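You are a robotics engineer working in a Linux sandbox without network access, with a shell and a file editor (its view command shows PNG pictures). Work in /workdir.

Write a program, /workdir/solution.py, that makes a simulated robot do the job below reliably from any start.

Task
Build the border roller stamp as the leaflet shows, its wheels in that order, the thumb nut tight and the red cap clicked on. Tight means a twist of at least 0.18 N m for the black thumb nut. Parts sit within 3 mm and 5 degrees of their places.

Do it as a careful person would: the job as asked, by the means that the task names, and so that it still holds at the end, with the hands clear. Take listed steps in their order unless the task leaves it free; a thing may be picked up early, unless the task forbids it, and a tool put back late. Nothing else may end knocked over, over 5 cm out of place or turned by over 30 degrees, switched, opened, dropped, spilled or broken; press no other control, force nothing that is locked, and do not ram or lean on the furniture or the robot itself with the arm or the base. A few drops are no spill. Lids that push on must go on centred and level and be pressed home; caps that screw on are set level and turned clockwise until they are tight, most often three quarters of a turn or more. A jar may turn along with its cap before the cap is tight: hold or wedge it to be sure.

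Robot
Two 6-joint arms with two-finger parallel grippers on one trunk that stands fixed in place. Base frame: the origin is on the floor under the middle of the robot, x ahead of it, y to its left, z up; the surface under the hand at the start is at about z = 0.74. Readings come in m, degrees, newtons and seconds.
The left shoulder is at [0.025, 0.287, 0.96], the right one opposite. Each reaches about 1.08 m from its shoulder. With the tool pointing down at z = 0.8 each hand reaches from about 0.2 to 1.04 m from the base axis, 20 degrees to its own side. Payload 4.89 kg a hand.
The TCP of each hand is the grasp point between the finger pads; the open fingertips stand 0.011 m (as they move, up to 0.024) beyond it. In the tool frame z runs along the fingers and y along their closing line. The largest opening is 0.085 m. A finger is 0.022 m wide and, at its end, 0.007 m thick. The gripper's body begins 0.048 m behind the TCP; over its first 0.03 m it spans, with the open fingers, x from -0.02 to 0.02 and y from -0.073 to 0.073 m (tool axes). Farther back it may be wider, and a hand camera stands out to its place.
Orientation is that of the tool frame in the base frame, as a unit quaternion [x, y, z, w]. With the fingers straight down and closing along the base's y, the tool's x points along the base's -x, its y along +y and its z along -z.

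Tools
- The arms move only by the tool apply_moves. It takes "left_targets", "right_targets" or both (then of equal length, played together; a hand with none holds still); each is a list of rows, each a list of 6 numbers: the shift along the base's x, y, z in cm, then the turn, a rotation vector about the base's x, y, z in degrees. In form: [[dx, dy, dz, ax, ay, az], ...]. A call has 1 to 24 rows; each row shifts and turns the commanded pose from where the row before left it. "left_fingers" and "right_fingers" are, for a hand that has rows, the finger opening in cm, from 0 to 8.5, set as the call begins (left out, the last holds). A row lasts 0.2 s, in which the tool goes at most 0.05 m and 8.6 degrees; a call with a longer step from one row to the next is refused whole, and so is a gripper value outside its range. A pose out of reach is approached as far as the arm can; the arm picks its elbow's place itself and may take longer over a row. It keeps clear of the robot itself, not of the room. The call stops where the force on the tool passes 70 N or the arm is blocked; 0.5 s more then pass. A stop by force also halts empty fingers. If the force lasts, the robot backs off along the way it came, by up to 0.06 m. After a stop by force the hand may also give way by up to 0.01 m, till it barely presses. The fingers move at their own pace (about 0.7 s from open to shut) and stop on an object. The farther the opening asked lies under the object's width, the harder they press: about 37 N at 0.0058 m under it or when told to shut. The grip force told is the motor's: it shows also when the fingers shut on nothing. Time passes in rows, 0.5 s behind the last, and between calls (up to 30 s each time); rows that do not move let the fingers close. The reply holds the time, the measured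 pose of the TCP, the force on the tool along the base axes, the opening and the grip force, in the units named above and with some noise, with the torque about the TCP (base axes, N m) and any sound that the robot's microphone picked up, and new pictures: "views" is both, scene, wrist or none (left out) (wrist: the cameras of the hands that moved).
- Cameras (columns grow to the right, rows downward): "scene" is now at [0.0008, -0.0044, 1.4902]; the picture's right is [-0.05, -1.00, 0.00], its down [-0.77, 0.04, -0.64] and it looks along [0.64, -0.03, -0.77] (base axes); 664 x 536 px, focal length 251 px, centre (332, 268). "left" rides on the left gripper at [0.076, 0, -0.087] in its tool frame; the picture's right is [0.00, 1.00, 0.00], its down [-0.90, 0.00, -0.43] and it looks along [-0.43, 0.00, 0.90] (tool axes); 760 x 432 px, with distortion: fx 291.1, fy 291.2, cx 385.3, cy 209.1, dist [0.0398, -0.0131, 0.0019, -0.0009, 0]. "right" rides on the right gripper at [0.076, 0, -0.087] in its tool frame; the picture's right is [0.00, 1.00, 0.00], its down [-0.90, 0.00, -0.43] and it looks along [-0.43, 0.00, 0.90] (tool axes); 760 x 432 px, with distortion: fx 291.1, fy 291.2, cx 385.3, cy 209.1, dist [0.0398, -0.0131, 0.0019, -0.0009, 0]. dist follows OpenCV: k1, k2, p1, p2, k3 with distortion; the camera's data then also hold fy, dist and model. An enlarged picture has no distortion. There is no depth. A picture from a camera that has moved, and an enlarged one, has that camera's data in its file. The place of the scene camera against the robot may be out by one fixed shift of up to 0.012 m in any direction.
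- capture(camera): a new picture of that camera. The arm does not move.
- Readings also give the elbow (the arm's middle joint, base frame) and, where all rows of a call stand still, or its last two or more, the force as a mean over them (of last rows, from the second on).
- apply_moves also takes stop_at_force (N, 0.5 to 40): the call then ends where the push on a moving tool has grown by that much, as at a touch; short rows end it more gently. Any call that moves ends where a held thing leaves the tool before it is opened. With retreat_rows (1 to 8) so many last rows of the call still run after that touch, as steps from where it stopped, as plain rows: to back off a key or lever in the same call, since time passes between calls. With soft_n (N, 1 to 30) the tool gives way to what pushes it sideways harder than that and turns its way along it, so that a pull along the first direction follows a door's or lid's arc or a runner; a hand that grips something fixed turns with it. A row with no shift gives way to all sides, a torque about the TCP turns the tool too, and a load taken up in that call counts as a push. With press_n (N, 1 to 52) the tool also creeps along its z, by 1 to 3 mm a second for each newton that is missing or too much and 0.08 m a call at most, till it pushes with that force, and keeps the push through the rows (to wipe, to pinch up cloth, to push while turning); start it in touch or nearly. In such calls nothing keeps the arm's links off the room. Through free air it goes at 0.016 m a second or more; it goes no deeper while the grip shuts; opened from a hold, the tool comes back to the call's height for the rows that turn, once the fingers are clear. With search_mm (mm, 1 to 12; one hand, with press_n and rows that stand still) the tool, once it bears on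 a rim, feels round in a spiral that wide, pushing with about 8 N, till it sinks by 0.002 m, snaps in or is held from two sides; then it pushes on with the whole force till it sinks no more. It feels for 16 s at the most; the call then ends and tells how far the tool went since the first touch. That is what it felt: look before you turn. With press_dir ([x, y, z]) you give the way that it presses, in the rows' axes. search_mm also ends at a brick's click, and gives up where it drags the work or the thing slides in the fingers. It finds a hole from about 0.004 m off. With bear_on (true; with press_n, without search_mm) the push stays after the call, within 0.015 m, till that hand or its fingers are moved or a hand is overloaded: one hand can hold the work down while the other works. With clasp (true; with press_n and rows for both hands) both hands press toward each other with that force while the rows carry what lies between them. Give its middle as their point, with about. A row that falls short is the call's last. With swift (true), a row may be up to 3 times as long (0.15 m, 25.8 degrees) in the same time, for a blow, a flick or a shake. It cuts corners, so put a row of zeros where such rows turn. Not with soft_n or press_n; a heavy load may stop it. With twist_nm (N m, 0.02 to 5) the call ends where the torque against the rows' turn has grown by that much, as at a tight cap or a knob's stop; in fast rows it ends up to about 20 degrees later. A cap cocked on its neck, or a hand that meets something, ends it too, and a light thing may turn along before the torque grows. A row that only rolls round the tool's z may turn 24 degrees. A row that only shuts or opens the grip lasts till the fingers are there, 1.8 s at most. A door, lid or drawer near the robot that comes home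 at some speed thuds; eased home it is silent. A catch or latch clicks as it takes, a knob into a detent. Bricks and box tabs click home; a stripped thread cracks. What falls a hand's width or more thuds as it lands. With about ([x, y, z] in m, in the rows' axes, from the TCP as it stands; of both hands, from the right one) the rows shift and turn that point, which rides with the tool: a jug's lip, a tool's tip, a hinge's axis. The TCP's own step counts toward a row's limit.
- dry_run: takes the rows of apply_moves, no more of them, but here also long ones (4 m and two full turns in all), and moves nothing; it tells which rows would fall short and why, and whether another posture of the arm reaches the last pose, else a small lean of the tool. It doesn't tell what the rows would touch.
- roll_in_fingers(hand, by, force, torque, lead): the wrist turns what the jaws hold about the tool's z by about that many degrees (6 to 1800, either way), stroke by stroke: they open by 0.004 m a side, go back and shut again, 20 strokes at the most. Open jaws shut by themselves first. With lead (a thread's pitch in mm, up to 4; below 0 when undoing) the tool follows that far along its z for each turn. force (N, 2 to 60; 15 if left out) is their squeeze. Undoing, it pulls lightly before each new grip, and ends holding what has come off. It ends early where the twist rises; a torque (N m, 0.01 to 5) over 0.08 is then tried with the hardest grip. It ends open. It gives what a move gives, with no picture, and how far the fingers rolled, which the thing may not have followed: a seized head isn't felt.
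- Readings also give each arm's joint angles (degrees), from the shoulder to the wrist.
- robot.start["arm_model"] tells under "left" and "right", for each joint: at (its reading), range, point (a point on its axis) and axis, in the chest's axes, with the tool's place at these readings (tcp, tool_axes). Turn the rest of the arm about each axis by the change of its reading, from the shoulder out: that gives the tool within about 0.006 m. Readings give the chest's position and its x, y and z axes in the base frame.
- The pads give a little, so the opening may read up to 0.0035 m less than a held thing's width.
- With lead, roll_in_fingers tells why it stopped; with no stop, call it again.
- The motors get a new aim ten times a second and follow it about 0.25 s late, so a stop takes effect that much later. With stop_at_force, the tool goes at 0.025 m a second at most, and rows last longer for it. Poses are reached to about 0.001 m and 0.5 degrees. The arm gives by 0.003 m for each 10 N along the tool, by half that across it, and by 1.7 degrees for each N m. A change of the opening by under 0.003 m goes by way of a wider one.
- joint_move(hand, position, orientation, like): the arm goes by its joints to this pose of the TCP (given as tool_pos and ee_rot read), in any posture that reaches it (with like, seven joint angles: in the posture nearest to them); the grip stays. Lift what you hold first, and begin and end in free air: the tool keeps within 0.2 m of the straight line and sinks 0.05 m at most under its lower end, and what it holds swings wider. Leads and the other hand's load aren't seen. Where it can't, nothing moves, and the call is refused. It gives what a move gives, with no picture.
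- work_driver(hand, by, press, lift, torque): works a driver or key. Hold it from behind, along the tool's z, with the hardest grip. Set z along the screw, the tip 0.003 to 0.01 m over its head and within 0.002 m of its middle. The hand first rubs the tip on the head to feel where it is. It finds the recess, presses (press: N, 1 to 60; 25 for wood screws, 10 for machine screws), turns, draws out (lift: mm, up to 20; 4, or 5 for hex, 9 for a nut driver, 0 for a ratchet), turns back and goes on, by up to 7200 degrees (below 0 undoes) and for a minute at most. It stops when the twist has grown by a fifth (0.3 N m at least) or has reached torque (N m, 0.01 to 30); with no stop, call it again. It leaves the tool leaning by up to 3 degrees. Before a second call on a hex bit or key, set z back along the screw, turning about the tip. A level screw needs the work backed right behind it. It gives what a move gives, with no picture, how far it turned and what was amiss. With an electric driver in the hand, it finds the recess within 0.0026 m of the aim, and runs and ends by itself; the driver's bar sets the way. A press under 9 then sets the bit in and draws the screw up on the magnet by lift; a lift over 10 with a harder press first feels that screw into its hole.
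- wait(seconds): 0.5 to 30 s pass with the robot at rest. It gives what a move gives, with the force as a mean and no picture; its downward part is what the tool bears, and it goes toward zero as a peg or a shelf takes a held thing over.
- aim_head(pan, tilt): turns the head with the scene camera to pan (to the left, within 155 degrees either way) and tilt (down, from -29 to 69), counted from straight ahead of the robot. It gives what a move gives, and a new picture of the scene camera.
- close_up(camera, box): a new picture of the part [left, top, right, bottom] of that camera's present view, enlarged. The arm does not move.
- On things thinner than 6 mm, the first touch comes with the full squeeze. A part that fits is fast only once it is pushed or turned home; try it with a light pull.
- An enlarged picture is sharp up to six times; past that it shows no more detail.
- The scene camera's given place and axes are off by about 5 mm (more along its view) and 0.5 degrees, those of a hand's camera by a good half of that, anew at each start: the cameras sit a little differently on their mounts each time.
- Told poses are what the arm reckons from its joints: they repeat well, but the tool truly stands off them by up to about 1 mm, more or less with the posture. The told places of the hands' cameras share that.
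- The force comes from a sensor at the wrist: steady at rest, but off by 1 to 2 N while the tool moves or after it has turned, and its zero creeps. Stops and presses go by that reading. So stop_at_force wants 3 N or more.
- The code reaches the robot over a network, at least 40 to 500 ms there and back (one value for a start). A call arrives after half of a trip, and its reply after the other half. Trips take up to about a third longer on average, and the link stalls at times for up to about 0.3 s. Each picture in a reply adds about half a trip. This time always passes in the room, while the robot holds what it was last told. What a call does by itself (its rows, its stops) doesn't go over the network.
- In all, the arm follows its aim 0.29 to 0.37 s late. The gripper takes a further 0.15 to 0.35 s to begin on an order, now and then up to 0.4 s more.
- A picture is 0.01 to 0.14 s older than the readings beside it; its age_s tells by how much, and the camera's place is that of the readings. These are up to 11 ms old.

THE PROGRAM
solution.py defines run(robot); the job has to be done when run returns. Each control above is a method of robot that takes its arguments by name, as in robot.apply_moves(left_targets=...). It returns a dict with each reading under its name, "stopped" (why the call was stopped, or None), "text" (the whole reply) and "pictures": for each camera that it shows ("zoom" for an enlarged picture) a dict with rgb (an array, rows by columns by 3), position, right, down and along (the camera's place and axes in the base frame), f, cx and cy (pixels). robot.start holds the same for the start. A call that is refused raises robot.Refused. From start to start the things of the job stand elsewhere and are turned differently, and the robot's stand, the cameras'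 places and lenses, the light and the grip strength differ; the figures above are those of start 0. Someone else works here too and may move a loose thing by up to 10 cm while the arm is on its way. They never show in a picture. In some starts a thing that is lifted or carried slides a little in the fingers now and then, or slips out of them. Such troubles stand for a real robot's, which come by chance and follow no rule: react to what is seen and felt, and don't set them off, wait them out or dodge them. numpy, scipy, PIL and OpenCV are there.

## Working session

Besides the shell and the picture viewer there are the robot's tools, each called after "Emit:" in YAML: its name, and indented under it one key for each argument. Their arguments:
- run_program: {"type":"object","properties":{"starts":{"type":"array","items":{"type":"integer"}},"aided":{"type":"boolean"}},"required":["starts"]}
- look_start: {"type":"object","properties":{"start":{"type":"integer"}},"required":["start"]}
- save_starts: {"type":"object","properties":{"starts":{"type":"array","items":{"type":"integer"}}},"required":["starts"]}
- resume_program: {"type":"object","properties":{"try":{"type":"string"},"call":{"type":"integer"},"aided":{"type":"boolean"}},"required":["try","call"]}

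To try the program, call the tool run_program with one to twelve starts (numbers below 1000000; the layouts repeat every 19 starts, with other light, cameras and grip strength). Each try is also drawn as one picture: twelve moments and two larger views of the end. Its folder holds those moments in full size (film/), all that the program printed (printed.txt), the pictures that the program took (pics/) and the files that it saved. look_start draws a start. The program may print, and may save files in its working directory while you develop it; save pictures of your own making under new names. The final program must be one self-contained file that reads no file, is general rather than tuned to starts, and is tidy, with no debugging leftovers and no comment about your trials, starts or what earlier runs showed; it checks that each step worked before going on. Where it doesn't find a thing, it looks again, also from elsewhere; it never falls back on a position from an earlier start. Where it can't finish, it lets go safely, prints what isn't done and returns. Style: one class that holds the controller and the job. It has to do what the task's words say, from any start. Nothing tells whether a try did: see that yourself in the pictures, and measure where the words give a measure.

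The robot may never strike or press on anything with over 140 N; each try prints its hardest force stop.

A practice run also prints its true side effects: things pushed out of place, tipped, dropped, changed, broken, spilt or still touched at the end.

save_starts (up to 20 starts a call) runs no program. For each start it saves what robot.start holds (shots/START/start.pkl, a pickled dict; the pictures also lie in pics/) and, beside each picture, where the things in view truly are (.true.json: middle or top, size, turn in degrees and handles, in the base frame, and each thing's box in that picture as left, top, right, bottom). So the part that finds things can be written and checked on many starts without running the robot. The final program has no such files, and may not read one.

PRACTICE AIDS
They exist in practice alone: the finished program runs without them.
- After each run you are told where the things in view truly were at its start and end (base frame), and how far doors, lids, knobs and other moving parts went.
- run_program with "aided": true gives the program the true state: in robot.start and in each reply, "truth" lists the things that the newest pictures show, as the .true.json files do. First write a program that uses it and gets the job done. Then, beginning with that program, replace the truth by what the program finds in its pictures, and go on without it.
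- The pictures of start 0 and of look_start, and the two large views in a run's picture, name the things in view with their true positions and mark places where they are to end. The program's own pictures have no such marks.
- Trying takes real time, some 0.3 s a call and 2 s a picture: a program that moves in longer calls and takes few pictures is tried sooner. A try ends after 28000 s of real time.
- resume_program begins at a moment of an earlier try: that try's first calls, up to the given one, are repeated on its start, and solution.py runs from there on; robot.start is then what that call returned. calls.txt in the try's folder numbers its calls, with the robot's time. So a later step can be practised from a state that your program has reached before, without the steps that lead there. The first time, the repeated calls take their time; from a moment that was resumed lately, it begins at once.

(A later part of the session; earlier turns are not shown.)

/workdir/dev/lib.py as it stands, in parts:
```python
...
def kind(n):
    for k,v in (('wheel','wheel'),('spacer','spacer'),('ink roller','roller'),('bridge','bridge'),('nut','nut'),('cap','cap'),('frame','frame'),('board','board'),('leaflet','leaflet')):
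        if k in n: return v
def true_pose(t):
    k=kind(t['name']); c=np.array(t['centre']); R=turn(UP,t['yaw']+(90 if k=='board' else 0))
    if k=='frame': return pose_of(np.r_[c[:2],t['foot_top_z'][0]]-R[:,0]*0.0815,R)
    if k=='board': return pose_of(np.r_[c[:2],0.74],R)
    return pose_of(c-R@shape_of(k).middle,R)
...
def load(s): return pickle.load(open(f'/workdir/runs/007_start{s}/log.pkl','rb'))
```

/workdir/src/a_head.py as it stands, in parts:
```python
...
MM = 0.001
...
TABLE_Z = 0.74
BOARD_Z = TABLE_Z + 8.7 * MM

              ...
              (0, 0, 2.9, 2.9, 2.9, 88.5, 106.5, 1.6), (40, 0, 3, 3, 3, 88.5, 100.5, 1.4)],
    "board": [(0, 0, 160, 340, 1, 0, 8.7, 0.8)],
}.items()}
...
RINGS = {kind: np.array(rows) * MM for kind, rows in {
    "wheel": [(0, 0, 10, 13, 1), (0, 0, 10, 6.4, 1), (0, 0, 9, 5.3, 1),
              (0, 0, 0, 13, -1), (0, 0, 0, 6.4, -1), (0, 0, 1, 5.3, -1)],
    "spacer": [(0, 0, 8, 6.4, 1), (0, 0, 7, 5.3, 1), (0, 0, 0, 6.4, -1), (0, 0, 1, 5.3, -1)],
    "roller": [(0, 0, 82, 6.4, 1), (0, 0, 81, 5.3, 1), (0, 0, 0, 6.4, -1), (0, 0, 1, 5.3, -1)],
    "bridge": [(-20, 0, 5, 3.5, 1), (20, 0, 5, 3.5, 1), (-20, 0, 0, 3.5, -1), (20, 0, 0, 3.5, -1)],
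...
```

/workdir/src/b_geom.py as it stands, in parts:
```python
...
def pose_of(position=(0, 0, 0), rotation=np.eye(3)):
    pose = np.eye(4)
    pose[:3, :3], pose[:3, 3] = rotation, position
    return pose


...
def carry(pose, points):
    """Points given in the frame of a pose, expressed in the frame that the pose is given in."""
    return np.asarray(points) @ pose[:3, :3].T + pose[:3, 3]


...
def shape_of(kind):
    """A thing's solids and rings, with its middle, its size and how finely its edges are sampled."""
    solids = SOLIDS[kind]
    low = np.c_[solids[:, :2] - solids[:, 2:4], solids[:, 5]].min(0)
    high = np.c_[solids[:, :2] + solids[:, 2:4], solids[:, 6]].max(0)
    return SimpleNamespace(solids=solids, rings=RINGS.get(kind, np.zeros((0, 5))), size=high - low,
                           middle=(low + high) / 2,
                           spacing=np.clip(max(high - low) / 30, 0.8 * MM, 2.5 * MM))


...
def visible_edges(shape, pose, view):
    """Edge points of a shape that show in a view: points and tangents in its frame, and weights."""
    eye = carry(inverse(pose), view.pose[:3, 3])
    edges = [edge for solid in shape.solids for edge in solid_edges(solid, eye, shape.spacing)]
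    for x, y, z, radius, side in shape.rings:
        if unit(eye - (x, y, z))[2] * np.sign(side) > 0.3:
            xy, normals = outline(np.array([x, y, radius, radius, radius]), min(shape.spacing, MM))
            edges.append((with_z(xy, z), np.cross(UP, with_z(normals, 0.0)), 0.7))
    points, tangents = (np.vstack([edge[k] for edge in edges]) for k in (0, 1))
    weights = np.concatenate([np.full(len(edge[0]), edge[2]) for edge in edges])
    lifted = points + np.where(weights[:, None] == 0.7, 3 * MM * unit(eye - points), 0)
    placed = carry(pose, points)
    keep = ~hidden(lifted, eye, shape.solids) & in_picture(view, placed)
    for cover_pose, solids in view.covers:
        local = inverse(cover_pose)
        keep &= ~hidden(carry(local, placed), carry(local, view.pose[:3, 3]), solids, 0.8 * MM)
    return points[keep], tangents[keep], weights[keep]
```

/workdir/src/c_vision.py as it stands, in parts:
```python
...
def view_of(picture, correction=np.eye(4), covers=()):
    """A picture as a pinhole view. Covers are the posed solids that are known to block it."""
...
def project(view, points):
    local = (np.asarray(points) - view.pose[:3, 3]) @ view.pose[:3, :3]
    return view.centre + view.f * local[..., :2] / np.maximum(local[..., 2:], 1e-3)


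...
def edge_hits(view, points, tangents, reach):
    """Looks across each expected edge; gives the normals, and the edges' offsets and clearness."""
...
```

View /workdir/pics/m.png

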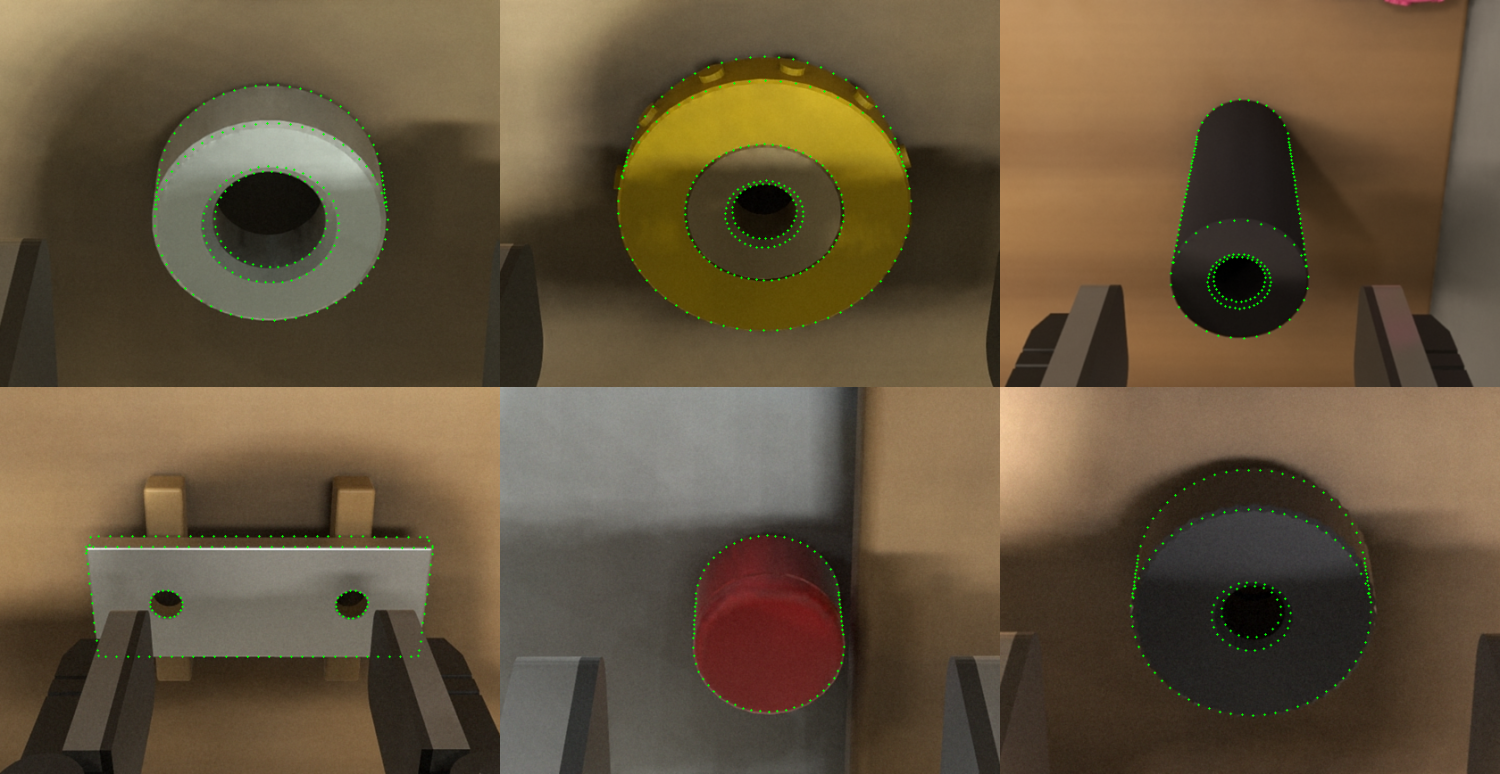

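View /workdir/pics/m2.png

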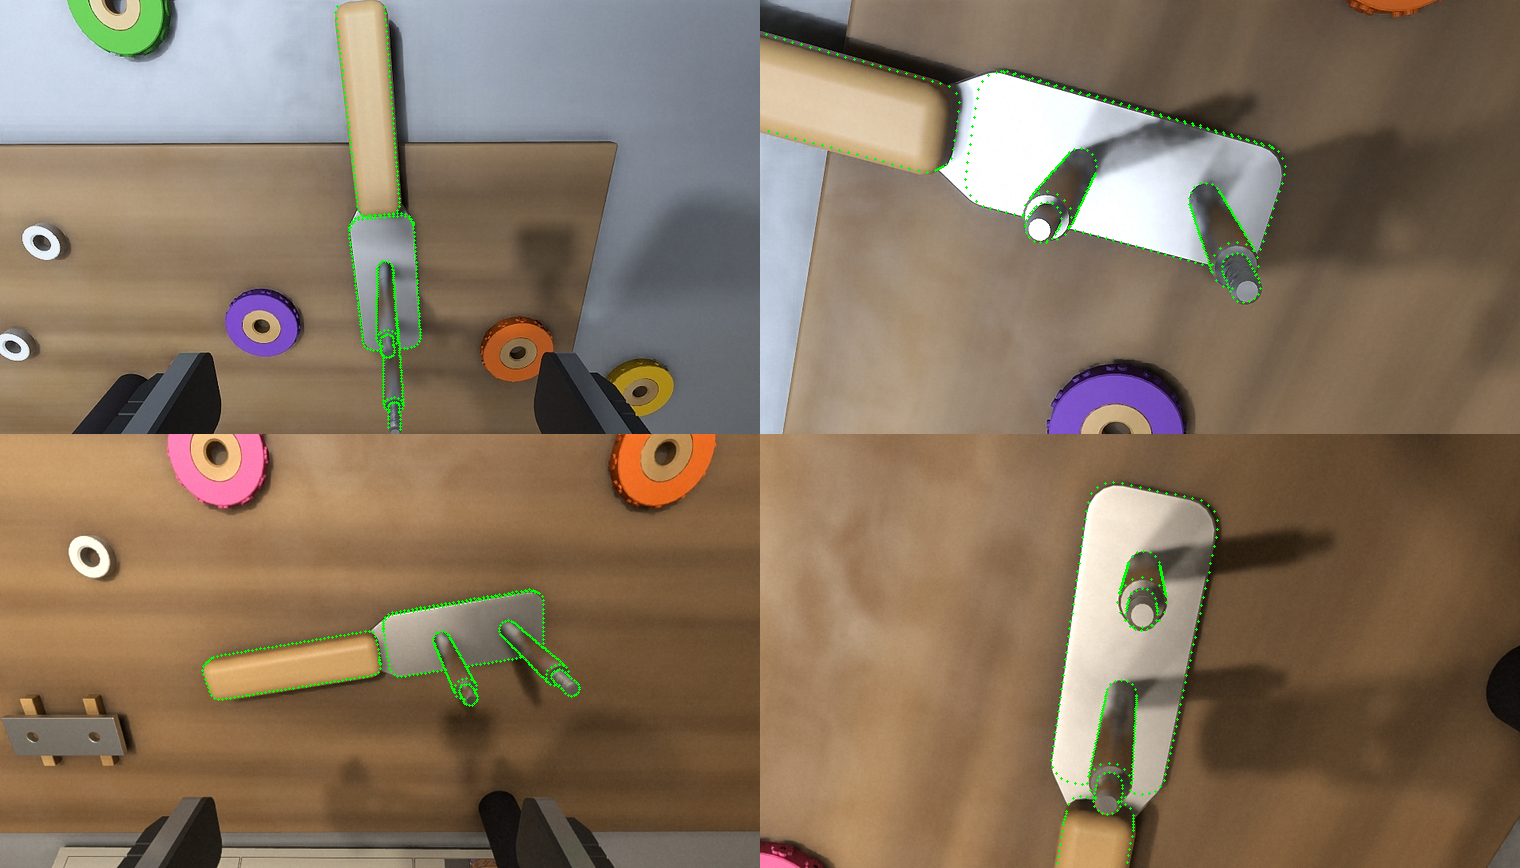

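```bash
cd /workdir/dev; python3 - <<'E'
s=open('../src/a_head.py').read()
s=s.replace("TABLE_Z + 8.7 * MM","TABLE_Z + 9 * MM").replace("0, 8.7, 0.8","0, 9, 0.8")
s+='''
NECK = (64 * MM, 84 * MM)  # where the frame's plate tapers, which its solids leave out
'''
open('../src/a_head.py','w').write(s)
s=open('../src/b_geom.py').read()
s=s.replace("return SimpleNamespace(solids=solids, rings=RINGS.get(kind, np.zeros((0, 5))), size=high - low,\n                           middle=(low + high) / 2,","return SimpleNamespace(kind=kind, solids=solids, rings=RINGS.get(kind, np.zeros((0, 5))),\n                           size=high - low, middle=(low + high) / 2,")
s=s.replace("    for cover_pose, solids in view.covers:","    if shape.kind == \"frame\":\n        keep &= (points[:, 0] < NECK[0]) | (points[:, 0] > NECK[1])\n    for cover_pose, solids in view.covers:")
open('../src/b_geom.py','w').write(s)
E
cat > t_dims2.py <<'E'
from lib import *
C=pickle.load(open('cal.pkl','rb')); D={}; zoff={}
def crop(v,sh,p):
    u=project(v,carry(p,visible_edges(sh,p,v)[0])); a=np.maximum(u.min(0)-40,0).astype(int); b=(u.max(0)+40).astype(int)
    v.rgb=v.rgb[a[1]:b[1],a[0]:b[0]].copy(); v.tone=v.tone[a[1]:b[1],a[0]:b[0]].copy(); v.centre=v.centre-a; return v
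for s in range(8):
    L=load(s)
    for i,l in enumerate(L):
        h=l['hand']
        if l['tag'].startswith('pre') and l['target']['tilt']==0:
            t=l['target']; k=kind(t['name']); sh=shape_of(k); V=[crop(view_of(x,C[s,h]),sh,true_pose(t)) for x in (L[i-1],l)]
            p,q=fit(sh,true_pose(t),V,(.05,.05,2,3,3,3))
            if k in('wheel','spacer'): zoff.setdefault((s,h),[]).append(p[2,3]-t['foot_top_z'][0])
            if len(D.setdefault(k,[]))<14: D[k].append([p,V,t['foot_top_z'][0],(s,h)])
        if l['tag']=='frame0' and s>0:
            t=[x for x in L[0]['truth'] if 'frame' in x['name']][0]; V=[crop(view_of(x,C[s,h]),shape_of('frame'),true_pose(t)) for x in L[i:i+3]]
            D.setdefault('frame',[]).append([true_pose(t),V,0.749,(s,h)])
print({k:round(np.mean(v)/MM,1) for k,v in zoff.items()})
def resid(sh,p,V):
    out=[]
    for v in V:
        pts,t,w=visible_edges(sh,p,v)
        n,o,c=edge_hits(v,carry(p,pts),t@p[:3,:3].T,1.5*MM)
        j=np.argmax(c*np.exp(-.5*(o/(.8*MM))**2),1); r=np.arange(len(o))
        out.append((pts,t,n@p[:3,:3],o[r,j],w*c[r,j]*(abs(o[r,j])<1.6*MM)))
    return out
R=lambda i:[('s',i,2),('s',i,3),('s',i,4)]
P={'wheel':[R(0),[('s',0,7)],[('r',0,3)],[('r',0,2)],[('r',1,3)],[('r',1,2)],[('r',2,3)],[('r',2,2)]],
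'spacer':[R(0),[('s',0,7)],[('r',0,3)],[('r',0,2)],[('r',1,3)],[('r',1,2)]],
'roller':[R(0),[('s',0,7)],[('s',0,6)],[('r',0,3)],[('r',0,2)],[('r',1,3)],[('r',1,2)]],
'nut':[R(0),[('s',0,7)],[('s',0,5)],[('r',0,3)],[('r',0,2)],[('r',1,3)],[('r',1,2)]],
'cap':[R(0),[('s',0,7)],[('s',0,5)],[('s',0,6)]],
'bridge':[[('s',0,2)],[('s',0,3)],[('s',0,7)],[('s',0,5)],[('r',0,3),('r',1,3)],[('r',0,2),('r',1,2)]],
'frame':[[('s',0,2)],[('s',0,3)],[('s',0,4)],[('s',0,6)]]+[[('s',1,j)] for j in (0,2,3,4,5,6,7)]+[R(2)+R(3),[('s',2,6),('s',3,6)],[('s',2,7),('s',3,7)],R(4),R(5),[('s',4,6)],[('s',5,6)],[('s',4,7)],[('s',5,7)]]}
for k in P:
    sh=shape_of(k)
    def bump(par,d):
        for a,i,j in par: (sh.solids if a=='s' else sh.rings)[i,j]+=d
    for it in range(4):
        n=len(P[k]); H=np.eye(n)/(0.3*MM)**2; g=np.zeros(n); sup=[]
        for e in D[k]:
            p0=pose_of(np.r_[e[0][:2,3],e[2]+np.mean(zoff[e[3]])],e[0][:3,:3])
            e[0],q=fit(sh,p0,e[1],(.01,.01,2,3,3,.05)); sup.append(q)
            base=resid(sh,e[0],e[1]); J=[[] for v in base]
            for par in P[k]:
                bump(par,0.02*MM)
                for iv,v in enumerate(e[1]):
                    q=visible_edges(sh,e[0],v)[0]; pts=base[iv][0]
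                    from scipy.spatial import cKDTree
                    d,j=cKDTree(q).query(pts); J[iv].append(np.where(d<0.06*MM,((q[j]-pts)*base[iv][2]).sum(1)/(0.02*MM),0))
                bump(par,-0.02*MM)
            J=np.vstack([np.array(x).T for x in J]); pts,t,nn,o,w=map(np.concatenate,zip(*base))
            w=w/(1+(o/(.3*MM))**2)/(0.6*MM)**2
            A=np.c_[J,nn[:,:2],np.cross(pts,nn)[:,2]]; HH=(A.T*w)@A+np.diag([0]*n+[1,1,1]); gg=A.T@(w*o)
            K=HH[:n,n:]@np.linalg.inv(HH[n:,n:]); H+=HH[:n,:n]-K@HH[n:,:n]; g+=gg[:n]-K@gg[n:]
        for par,d in zip(P[k],np.linalg.solve(H,g)): bump(par,d)
        if it in(0,3): print(k,it,np.mean(sup))
    print(sh.solids/MM,'\n',sh.rings[:3]/MM)
E
time python3 t_dims2.py
```

```text
{(0, 'left'): np.float64(1.8), (0, 'right'): np.float64(0.7), (1, 'left'): np.float64(1.3), (1, 'right'): np.float64(0.7), (2, 'left'): np.float64(-0.8), (2, 'right'): np.float64(-0.2), (3, 'left'): np.float64(-0.4), (3, 'right'): np.float64(0.5), (4, 'left'): np.float64(0.9), (4, 'right'): np.float64(-0.2), (5, 'left'): np.float64(-1.1), (5, 'right'): np.float64(0.7), (6, 'left'): np.float64(0.7), (6, 'right'): np.float64(0.8), (7, 'left'): np.float64(0.2), (7, 'right'): np.float64(0.4)}
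wheel 0 0.8350180157629994
wheel 3 0.8471673372899013
[[ 0.    0.   23.92 23.92 23.92  0.   10.    0.3 ]] 
 [[ 0.    0.    9.96 12.76  1.  ]
 [ 0.    0.   10.46  6.3   1.  ]
 [ 0.    0.    9.3   5.31  1.  ]]
spacer 0 0.8873699272112354
spacer 3 0.8840236479547948
[[ 0.    0.   11.03 11.03 11.03  0.    8.    0.58]] 
 [[ 0.    0.    8.59  6.2   1.  ]
 [ 0.    0.    7.13  5.31  1.  ]
 [ 0.    0.    0.    6.4  -1.  ]]
roller 0 0.7941407599702354
roller 3 0.8716150113234408
[[ 0.    0.   14.21 14.21 14.21  0.   81.34  0.23]] 
 [[ 0.    0.   82.31  6.16  1.  ]
 [ 0.    0.   80.8   5.32  1.  ]
 [ 0.    0.    0.    6.4  -1.  ]]
nut 0 0.8668195359813577
nut 3 0.8823145688337913
[[ 0.    0.   12.88 12.88 12.88  3.99 14.    0.72]
 [ 0.    0.    7.    7.    7.    0.    4.    0.3 ]] 
 [[ 0.    0.   14.31  4.07  1.  ]
 [ 0.    0.   13.24  3.33  1.  ]
 [ 0.    0.    0.    4.2  -1.  ]]
cap 0 0.9260799364256046
cap 3 0.9037156877267044
[[ 0.    0.    6.96  6.96  6.96  0.26 10.9   0.78]] 
 [[ 0.   0.   0.   3.8 -1. ]]
bridge 0 0.7681361917484353
bridge 3 0.8081640169526922
[[ 0.    0.   35.58 13.71  0.5   0.45  5.   -0.47]] 
 [[-20.     0.     5.08   3.55   1.  ]
 [ 20.     0.     5.08   3.55   1.  ]
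 [-20.     0.     0.     3.5   -1.  ]]
frame 0 0.746117202583658
frame 3 0.8249199850111328
[[ 26.     0.    47.49  19.62   9.35   0.     4.94   0.5 ]
 [131.83   0.    52.77  12.64   6.33   1.58  20.74   4.72]
 [  0.     0.     4.99   4.99   4.99   5.    88.37   1.05]
 [ 40.     0.     4.99   4.99   4.99   5.    88.37   1.05]
 [  0.     0.     2.98   2.98   2.98  88.5  105.79   1.2 ]
 [ 40.     0.     2.79   2.79   2.79  88.5   99.99   0.74]] 
 []
real	0m31.546s
user	0m31.201s
sys	0m0.242s
```

```bash
cd /workdir && ls -la . src dev runs && cat src/a_head.py src/b_geom.py src/c_vision.py
```

```text
.:
total 44
drwxr-xr-x  8 agent agent 4096 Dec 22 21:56 .
drwxr-xr-x 22 root  root  4096 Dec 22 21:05 ..
drwxr-xr-x  2 agent agent 4096 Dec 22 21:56 dev
drwxr-xr-x  2 agent agent 4096 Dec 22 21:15 pics
drwxr-xr-x 15 agent agent 4096 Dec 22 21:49 runs
drwxr-xr-x 10 agent agent 4096 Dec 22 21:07 shots
-rw-r--r--  1 agent agent  500 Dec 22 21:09 show_truth.py
-rw-r--r--  1 agent agent 6549 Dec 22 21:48 solution.py
drwxr-xr-x  2 agent agent 4096 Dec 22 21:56 src
drwxr-xr-x  3 agent agent 4096 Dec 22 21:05 start0

dev:
total 60
drwxr-xr-x 2 agent agent 4096 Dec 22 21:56 .
drwxr-xr-x 8 agent agent 4096 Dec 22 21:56 ..
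-rw-r--r-- 1 agent agent 3161 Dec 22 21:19 base.py
-rw-r--r-- 1 agent agent 2789 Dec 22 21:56 cal.pkl
-rw-r--r-- 1 agent agent 1204 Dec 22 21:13 e1.py
-rw-r--r-- 1 agent agent 1550 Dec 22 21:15 e2.py
-rw-r--r-- 1 agent agent 2134 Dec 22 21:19 e3.py
-rw-r--r-- 1 agent agent 1177 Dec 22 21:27 e4.py
-rw-r--r-- 1 agent agent 3388 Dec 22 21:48 e5.py
-rw-r--r-- 1 agent agent 1433 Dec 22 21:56 lib.py
-rw-r--r-- 1 agent agent  560 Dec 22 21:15 mont.py
-rw-r--r-- 1 agent agent 1061 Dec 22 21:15 ortho.py
-rw-r--r-- 1 agent agent 1160 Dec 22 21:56 t_cal.py
-rw-r--r-- 1 agent agent 1391 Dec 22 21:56 t_dims.py
-rw-r--r-- 1 agent agent 3568 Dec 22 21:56 t_dims2.py

runs:
total 60
drwxr-xr-x 15 agent agent 4096 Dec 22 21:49 .
drwxr-xr-x  8 agent agent 4096 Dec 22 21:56 ..
drwxr-xr-x  4 agent agent 4096 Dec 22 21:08 002_start0
drwxr-xr-x  4 agent agent 4096 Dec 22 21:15 003_start3
drwxr-xr-x  4 agent agent 4096 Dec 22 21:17 004_start4
drwxr-xr-x  4 agent agent 4096 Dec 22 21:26 005_start4
drwxr-xr-x  4 agent agent 4096 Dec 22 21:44 006_start4
drwxr-xr-x  4 agent agent 4096 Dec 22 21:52 007_start0
drwxr-xr-x  4 agent agent 4096 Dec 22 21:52 007_start1
drwxr-xr-x  4 agent agent 4096 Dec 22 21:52 007_start2
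drwxr-xr-x  4 agent agent 4096 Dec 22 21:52 007_start3
drwxr-xr-x  4 agent agent 4096 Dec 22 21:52 007_start4
drwxr-xr-x  4 agent agent 4096 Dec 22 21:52 007_start5
drwxr-xr-x  4 agent agent 4096 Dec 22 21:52 007_start6
drwxr-xr-x  4 agent agent 4096 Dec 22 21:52 007_start7

src:
total 28
drwxr-xr-x 2 agent agent 4096 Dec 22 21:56 .
drwxr-xr-x 8 agent agent 4096 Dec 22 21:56 ..
-rw-r--r-- 1 agent agent 2376 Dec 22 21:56 a_head.py
-rw-r--r-- 1 agent agent 6698 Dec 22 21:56 b_geom.py
-rw-r--r-- 1 agent agent 6007 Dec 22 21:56 c_vision.py
"""Builds the border roller stamp with a two-armed robot.

The head camera reads the leaflet and finds the parts roughly. The hand cameras, calibrated on the
spot, measure each part and the frame by fitting their shapes to the edges in enlarged pictures.
Lengths are in metres unless a name says otherwise, and poses are 4 x 4 matrices.
"""
import itertools
from types import SimpleNamespace

import cv2
import numpy as np
from scipy.optimize import least_squares
from scipy.spatial.transform import Rotation

MM = 0.001
UP = np.array([0.0, 0.0, 1.0])
FINGERS_DOWN = np.diag([-1.0, 1.0, -1.0])
HANDS = ("left", "right")
SIDE = {"left": 1, "right": -1}
OTHER = {"left": "right", "right": "left"}

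TABLE_Z = 0.74
BOARD_Z = TABLE_Z + 9 * MM

# A solid is an upright prism over a rounded rectangle, in mm in its thing's own frame:
# middle x, y; half length, half width; corner radius; bottom, top; radius of its rims.
SOLIDS = {kind: np.array(rows) * MM for kind, rows in {
    "wheel": [(0, 0, 24, 24, 24, 0, 10, 0.5)],
    "spacer": [(0, 0, 11, 11, 11, 0, 8, 0.5)],
    "roller": [(0, 0, 14, 14, 14, 0, 82, 0.5)],
    "bridge": [(0, 0, 36, 14, 0.5, 0, 5, 0.3)],
    "nut": [(0, 0, 12.8, 12.8, 12.8, 4, 14, 0.5), (0, 0, 7, 7, 7, 0, 4, 0.3)],
    "cap": [(0, 0, 7, 7, 7, 0, 11, 1.3)],
    "frame": [(26, 0, 48, 20, 8, 0, 5, 0.5), (132, 0, 53, 12, 5, 0, 20, 4),
              (0, 0, 5, 5, 5, 5, 88.5, 0.5), (40, 0, 5, 5, 5, 5, 88.5, 0.5),
              (0, 0, 2.9, 2.9, 2.9, 88.5, 106.5, 1.6), (40, 0, 3, 3, 3, 88.5, 100.5, 1.4)],
    "board": [(0, 0, 160, 340, 1, 0, 9, 0.8)],
}.items()}

# A ring is a circle that shows on a face, in mm: middle x, y, z; radius; the side it faces.
RINGS = {kind: np.array(rows) * MM for kind, rows in {
    "wheel": [(0, 0, 10, 13, 1), (0, 0, 10, 6.4, 1), (0, 0, 9, 5.3, 1),
              (0, 0, 0, 13, -1), (0, 0, 0, 6.4, -1), (0, 0, 1, 5.3, -1)],
    "spacer": [(0, 0, 8, 6.4, 1), (0, 0, 7, 5.3, 1), (0, 0, 0, 6.4, -1), (0, 0, 1, 5.3, -1)],
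    "roller": [(0, 0, 82, 6.4, 1), (0, 0, 81, 5.3, 1), (0, 0, 0, 6.4, -1), (0, 0, 1, 5.3, -1)],
    "bridge": [(-20, 0, 5, 3.5, 1), (20, 0, 5, 3.5, 1), (-20, 0, 0, 3.5, -1), (20, 0, 0, 3.5, -1)],
    "nut": [(0, 0, 14, 4.2, 1), (0, 0, 13, 3.2, 1), (0, 0, 0, 4.2, -1)],
    "cap": [(0, 0, 0, 3.8, -1)],
}.items()}

NECK = (64 * MM, 84 * MM)  # where the frame's plate tapers, which its solids leave out


# ---------------------------------------------------------------------------------- geometry

def pose_of(position=(0, 0, 0), rotation=np.eye(3)):
    pose = np.eye(4)
    pose[:3, :3], pose[:3, 3] = rotation, position
    return pose


def inverse(pose):
    return pose_of(-pose[:3, :3].T @ pose[:3, 3], pose[:3, :3].T)


def carry(pose, points):
    """Points given in the frame of a pose, expressed in the frame that the pose is given in."""
    return np.asarray(points) @ pose[:3, :3].T + pose[:3, 3]


def shifted(pose, shift):
    return pose_of(pose[:3, 3] + shift, pose[:3, :3])


def unit(vectors):
    return vectors / np.maximum(np.linalg.norm(vectors, axis=-1, keepdims=True), 1e-12)


def turn(axis, degrees):
    return Rotation.from_rotvec(unit(np.asarray(axis, float)) * degrees, degrees=True).as_matrix()


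def angle_between(a, b):
    return np.degrees(np.arctan2(np.linalg.norm(np.cross(a, b)), np.dot(a, b)))


def swing(a, b):
    """The shortest rotation that takes direction a to direction b."""
    axis = np.cross(a, b)
    if np.linalg.norm(axis) < 1e-9:
        axis = np.cross(a, np.eye(3)[np.argmin(np.abs(a))])
    return turn(axis, angle_between(a, b))


def turned_about(pose, point, rotation):
    return pose_of(point + rotation @ (pose[:3, 3] - point), rotation @ pose[:3, :3])


def nudge(twist):
    """The pose for a rotation vector in radians followed by a shift."""
    return pose_of(twist[3:], Rotation.from_rotvec(twist[:3]).as_matrix())


def outline_distance(solid, xy):
    """Signed distance from points to the outline of a solid, seen along its z."""
    over = np.abs(xy - solid[:2]) - (solid[2:4] - solid[4])
    return np.linalg.norm(np.maximum(over, 0), axis=-1) + np.minimum(over.max(-1), 0) - solid[4]


def outline(solid, spacing):
    """Points round the outline of a solid, and the outward normals there."""
    core, radius = solid[2:4] - solid[4], solid[4]
    count = int(np.clip(np.pi / 2 * radius / spacing, 1 if core.any() else 4, 16))
    points, normals = [], []
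    corners = np.array([(1, 1), (-1, 1), (-1, -1), (1, -1), (1, 1)]) * core
    for k in range(4):
        straight = int(np.linalg.norm(corners[k + 1] - corners[k]) / spacing)
        share = np.r_[np.zeros(count), (np.arange(straight) + 0.5) / max(straight, 1)]
        angles = (k + np.r_[(np.arange(count) + 0.5) / count, np.ones(straight)]) * np.pi / 2
        normals.append(np.c_[np.cos(angles), np.sin(angles)])
        points.append(corners[k] + share[:, None] * (corners[k + 1] - corners[k]))
    normals = np.vstack(normals)
    return solid[:2] + np.vstack(points) + radius * normals, normals


def with_z(xy, z):
    return np.c_[xy, np.broadcast_to(z, len(xy))]


def shape_of(kind):
    """A thing's solids and rings, with its middle, its size and how finely its edges are sampled."""
    solids = SOLIDS[kind]
    low = np.c_[solids[:, :2] - solids[:, 2:4], solids[:, 5]].min(0)
    high = np.c_[solids[:, :2] + solids[:, 2:4], solids[:, 6]].max(0)
    return SimpleNamespace(kind=kind, solids=solids, rings=RINGS.get(kind, np.zeros((0, 5))),
                           size=high - low, middle=(low + high) / 2,
                           spacing=np.clip(max(high - low) / 30, 0.8 * MM, 2.5 * MM))


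def hidden(points, eye, solids, margin=-0.2 * MM):
    """Which points lie behind one of the solids, as seen from the eye."""
    rays = eye - points
    climb = np.where(np.abs(rays[:, 2]) < 1e-9, 1e-9, rays[:, 2])
    run = np.maximum((rays[:, :2] ** 2).sum(1), 1e-12)
    behind = np.zeros(len(points), bool)
    for solid in solids:
        grown = margin - 0.35 * solid[7]
        ends = (np.array([[solid[5] - grown], [solid[6] + grown]]) - points[:, 2]) / climb
        enter, leave = np.clip(np.sort(ends, 0), 0, 1)
        nearest = np.clip(((solid[:2] - points[:, :2]) * rays[:, :2]).sum(1) / run, enter, leave)
        passed = points[:, :2] + np.array([enter, nearest, leave])[..., None] * rays[:, :2]
        behind |= (leave > enter) & (outline_distance(solid, passed).min(0) < grown)
    return behind


def solid_edges(solid, eye, spacing):
    """Yields the points, tangents and weight of each edge of a solid that faces the eye."""
    xy, normals = outline(solid, spacing)
    bevel = solid[7]
    sideways = with_z(normals, 0.0)
    tangents = np.c_[-normals[:, 1], normals[:, 0], np.zeros(len(xy))]
    for z, sign in ((solid[5], -1), (solid[6], 1)):
        core = with_z(xy - bevel * normals, z - sign * bevel)
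        view = unit(eye - core)
        side, face = (view * sideways).sum(1, keepdims=True), sign * view[:, 2:]
        rim = ((side > 0) != (face > 0))[:, 0]
        bulge = unit(np.abs(face) * sideways + np.abs(side) * sign * UP)
        yield (core + bevel * bulge)[rim], tangents[rim], 1.0
        if bevel < 1.2 * MM:
            crease = ((side > 0) & (face > 0))[:, 0]
            yield (core + bevel * unit(sideways + sign * UP))[crease], tangents[crease], 0.3
    facing = ((eye[:2] - xy) * normals).sum(1)
    heights = np.arange(solid[5] + bevel + spacing / 2, solid[6] - bevel, spacing)
    for k in np.flatnonzero((facing > 0) != np.roll(facing > 0, 1)):
        share = facing[k] / (facing[k] - facing[k - 1])
        normal = unit(normals[k] + share * (normals[k - 1] - normals[k]))
        flank = xy[k] + solid[4] * (normal - normals[k])
        yield with_z(np.tile(flank, (len(heights), 1)), heights), np.tile(UP, (len(heights), 1)), 1.0


def visible_edges(shape, pose, view):
    """Edge points of a shape that show in a view: points and tangents in its frame, and weights."""
    eye = carry(inverse(pose), view.pose[:3, 3])
    edges = [edge for solid in shape.solids for edge in solid_edges(solid, eye, shape.spacing)]
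    for x, y, z, radius, side in shape.rings:
        if unit(eye - (x, y, z))[2] * np.sign(side) > 0.3:
            xy, normals = outline(np.array([x, y, radius, radius, radius]), min(shape.spacing, MM))
            edges.append((with_z(xy, z), np.cross(UP, with_z(normals, 0.0)), 0.7))
    points, tangents = (np.vstack([edge[k] for edge in edges]) for k in (0, 1))
    weights = np.concatenate([np.full(len(edge[0]), edge[2]) for edge in edges])
    lifted = points + np.where(weights[:, None] == 0.7, 3 * MM * unit(eye - points), 0)
    placed = carry(pose, points)
    keep = ~hidden(lifted, eye, shape.solids) & in_picture(view, placed)
    if shape.kind == "frame":
        keep &= (points[:, 0] < NECK[0]) | (points[:, 0] > NECK[1])
    for cover_pose, solids in view.covers:
        local = inverse(cover_pose)
        keep &= ~hidden(carry(local, placed), carry(local, view.pose[:3, 3]), solids, 0.8 * MM)
    return points[keep], tangents[keep], weights[keep]


# ---------------------------------------------------------------------------------- pictures

def view_of(picture, correction=np.eye(4), covers=()):
    """A picture as a pinhole view. Covers are the posed solids that are known to block it."""
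    rgb, f, cx, cy = np.asarray(picture["rgb"], np.uint8), picture["f"], picture["cx"], picture["cy"]
    if picture.get("dist") is not None:
        matrix = np.array([[f, 0, cx], [0, f, cy], [0, 0, 1]])
        rgb = cv2.undistort(rgb, matrix, np.array(picture["dist"], float))
    axes = Rotation.from_matrix(np.c_[picture["right"], picture["down"], picture["along"]])
    told = pose_of(picture["position"], axes.as_matrix())
    tone = cv2.GaussianBlur(np.log(rgb.astype(np.float32) + 20), (0, 0), 0.8)
    return SimpleNamespace(rgb=rgb, tone=tone, f=f, centre=np.array([cx, cy]) - 0.5, told=told,
                           pose=told @ correction, covers=list(covers))


def project(view, points):
    local = (np.asarray(points) - view.pose[:3, 3]) @ view.pose[:3, :3]
    return view.centre + view.f * local[..., :2] / np.maximum(local[..., 2:], 1e-3)


def in_picture(view, points, border=3):
    pixels = project(view, points)
    return ((pixels > border) & (pixels < np.array(view.rgb.shape[1::-1]) - 1 - border)).all(-1)


def pixel_size(view, point):
    return max((point - view.pose[:3, 3]) @ view.pose[:3, 2], 0.02) / view.f


def sample(view, image, points):
    """The image's values at a two-dimensional array of points in space."""
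    pixels = np.clip(project(view, points), -1e4, 1e4).astype(np.float32)
    return cv2.remap(image, pixels, None, cv2.INTER_LINEAR, borderMode=cv2.BORDER_REPLICATE)


def edge_hits(view, points, tangents, reach):
    """Looks across each expected edge; gives the normals, and the edges' offsets and clearness."""
    normals = unit(np.cross(tangents, points - view.pose[:3, 3]))
    step = 0.8 * pixel_size(view, points.mean(0))
    count = int(reach / step) + 4
    across = points[:, None] + np.arange(-count, count + 1)[:, None] * step * normals[:, None]
    profile = np.mean([sample(view, view.tone, across + k * step * tangents[:, None])
                       for k in (-2, 0, 2)], axis=0)
    slope = np.linalg.norm(profile[:, 2:] - profile[:, :-2], axis=2)
    before, here, after = slope[:, :-2], slope[:, 1:-1], slope[:, 2:]
    grain = np.clip(3.5 * np.percentile(slope, 20), 0.02, 0.06)
    peaks = np.where((here > before) & (here >= after), here, 0)
    rows, best = np.arange(len(points))[:, None], np.argsort(-peaks, axis=1)[:, :5]
    fraction = 0.5 * (before - after) / np.minimum(before - 2 * here + after, -1e-9)
    offsets = (best + np.clip(fraction[rows, best], -0.5, 0.5) + 2 - count) * step
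    strength = peaks[rows, best]
    rank = np.sqrt(strength / np.maximum(strength[:, :1], 1e-6))
    return normals, offsets, strength ** 4 / (strength ** 4 + grain ** 4) * (0.5 + 0.5 * rank)


def fit(shape, pose, views, slack, reach=2.5 * MM, prior=None):
    """Fits a shape to the edges in some views; gives its pose and the share of its edges found.

    Slack is how far it may be from the prior pose (the first guess, if none is given): degrees
    about x, y and z, then mm along them.
    """
    prior = pose if prior is None else prior
    stiffness = np.diag(1 / np.r_[np.radians(slack[:3]), np.array(slack[3:]) * MM] ** 2)
    support = 0.0
    for stage, span in enumerate((reach, reach / 2, 0.0)):
        start, pivot = pose, carry(pose, shape.middle)
        found = []
        for view in views:
            points, tangents, weights = visible_edges(shape, pose, view)
            if len(points) >= 10:
                placed, blur = carry(pose, points), max(0.7 * pixel_size(view, pivot), 0.16 * MM)
                hits = edge_hits(view, placed, tangents @ pose[:3, :3].T, span + 5 * blur)
                found.append((points, weights, np.full(len(points), blur), *hits))
        if not found:
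            return pose, 0.0
        points, weights, blur, normals, offsets, clearness = map(np.concatenate, zip(*found))
        for width in np.linspace(span / 2, span / 5, 6):
            placed, pivot = carry(pose, points), carry(pose, shape.middle)
            misses = offsets - ((placed - carry(start, points)) * normals).sum(1, keepdims=True)
            spread = np.hypot(blur, width)
            pull = clearness * np.exp(-0.5 * (misses / spread[:, None]) ** 2)
            total = pull.sum(1) + 1e-9
            trust = weights * total / (total + 0.15) / (3 * spread) ** 2
            slopes = np.c_[np.cross(placed - pivot, normals), normals]
            drift = np.r_[Rotation.from_matrix(pose[:3, :3] @ prior[:3, :3].T).as_rotvec(),
                          pivot - carry(prior, shape.middle)]
            twist = np.linalg.solve((slopes.T * trust) @ slopes + stiffness,
                                    slopes.T @ (trust * (pull * misses).sum(1) / total)
                                    - stiffness @ drift)
            pose = shifted(turned_about(pose, pivot, nudge(twist)[:3, :3]), twist[3:])
        matched = (clearness * np.exp(-0.5 * (misses / (2 * blur[:, None])) ** 2)).max(1)
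        support = float(matched @ weights / weights.sum())
    return pose, support


def camera_correction(told_poses, sightings):
    """A camera's true pose in its told frame, from sightings of one point; also the worst miss."""
    def misses(values):
        rows = []
        for told, seen in zip(told_poses, sightings):
            miss = carry(inverse(told @ nudge(values[:6])), values[6:]) - seen
            rows.append(miss - 0.9 * (miss @ unit(seen)) * unit(seen))
        return np.array(rows)

    def cost(values):
        return np.r_[misses(values).ravel() / (0.12 * MM),
                     values[:3] / np.radians(0.4), values[3:6] / (4 * MM)]

    first = np.r_[np.zeros(6), carry(told_poses[0], sightings[0])]
    values = least_squares(cost, first, x_scale=MM).x
    return nudge(values[:6]), np.linalg.norm(misses(values), axis=1).max()
```

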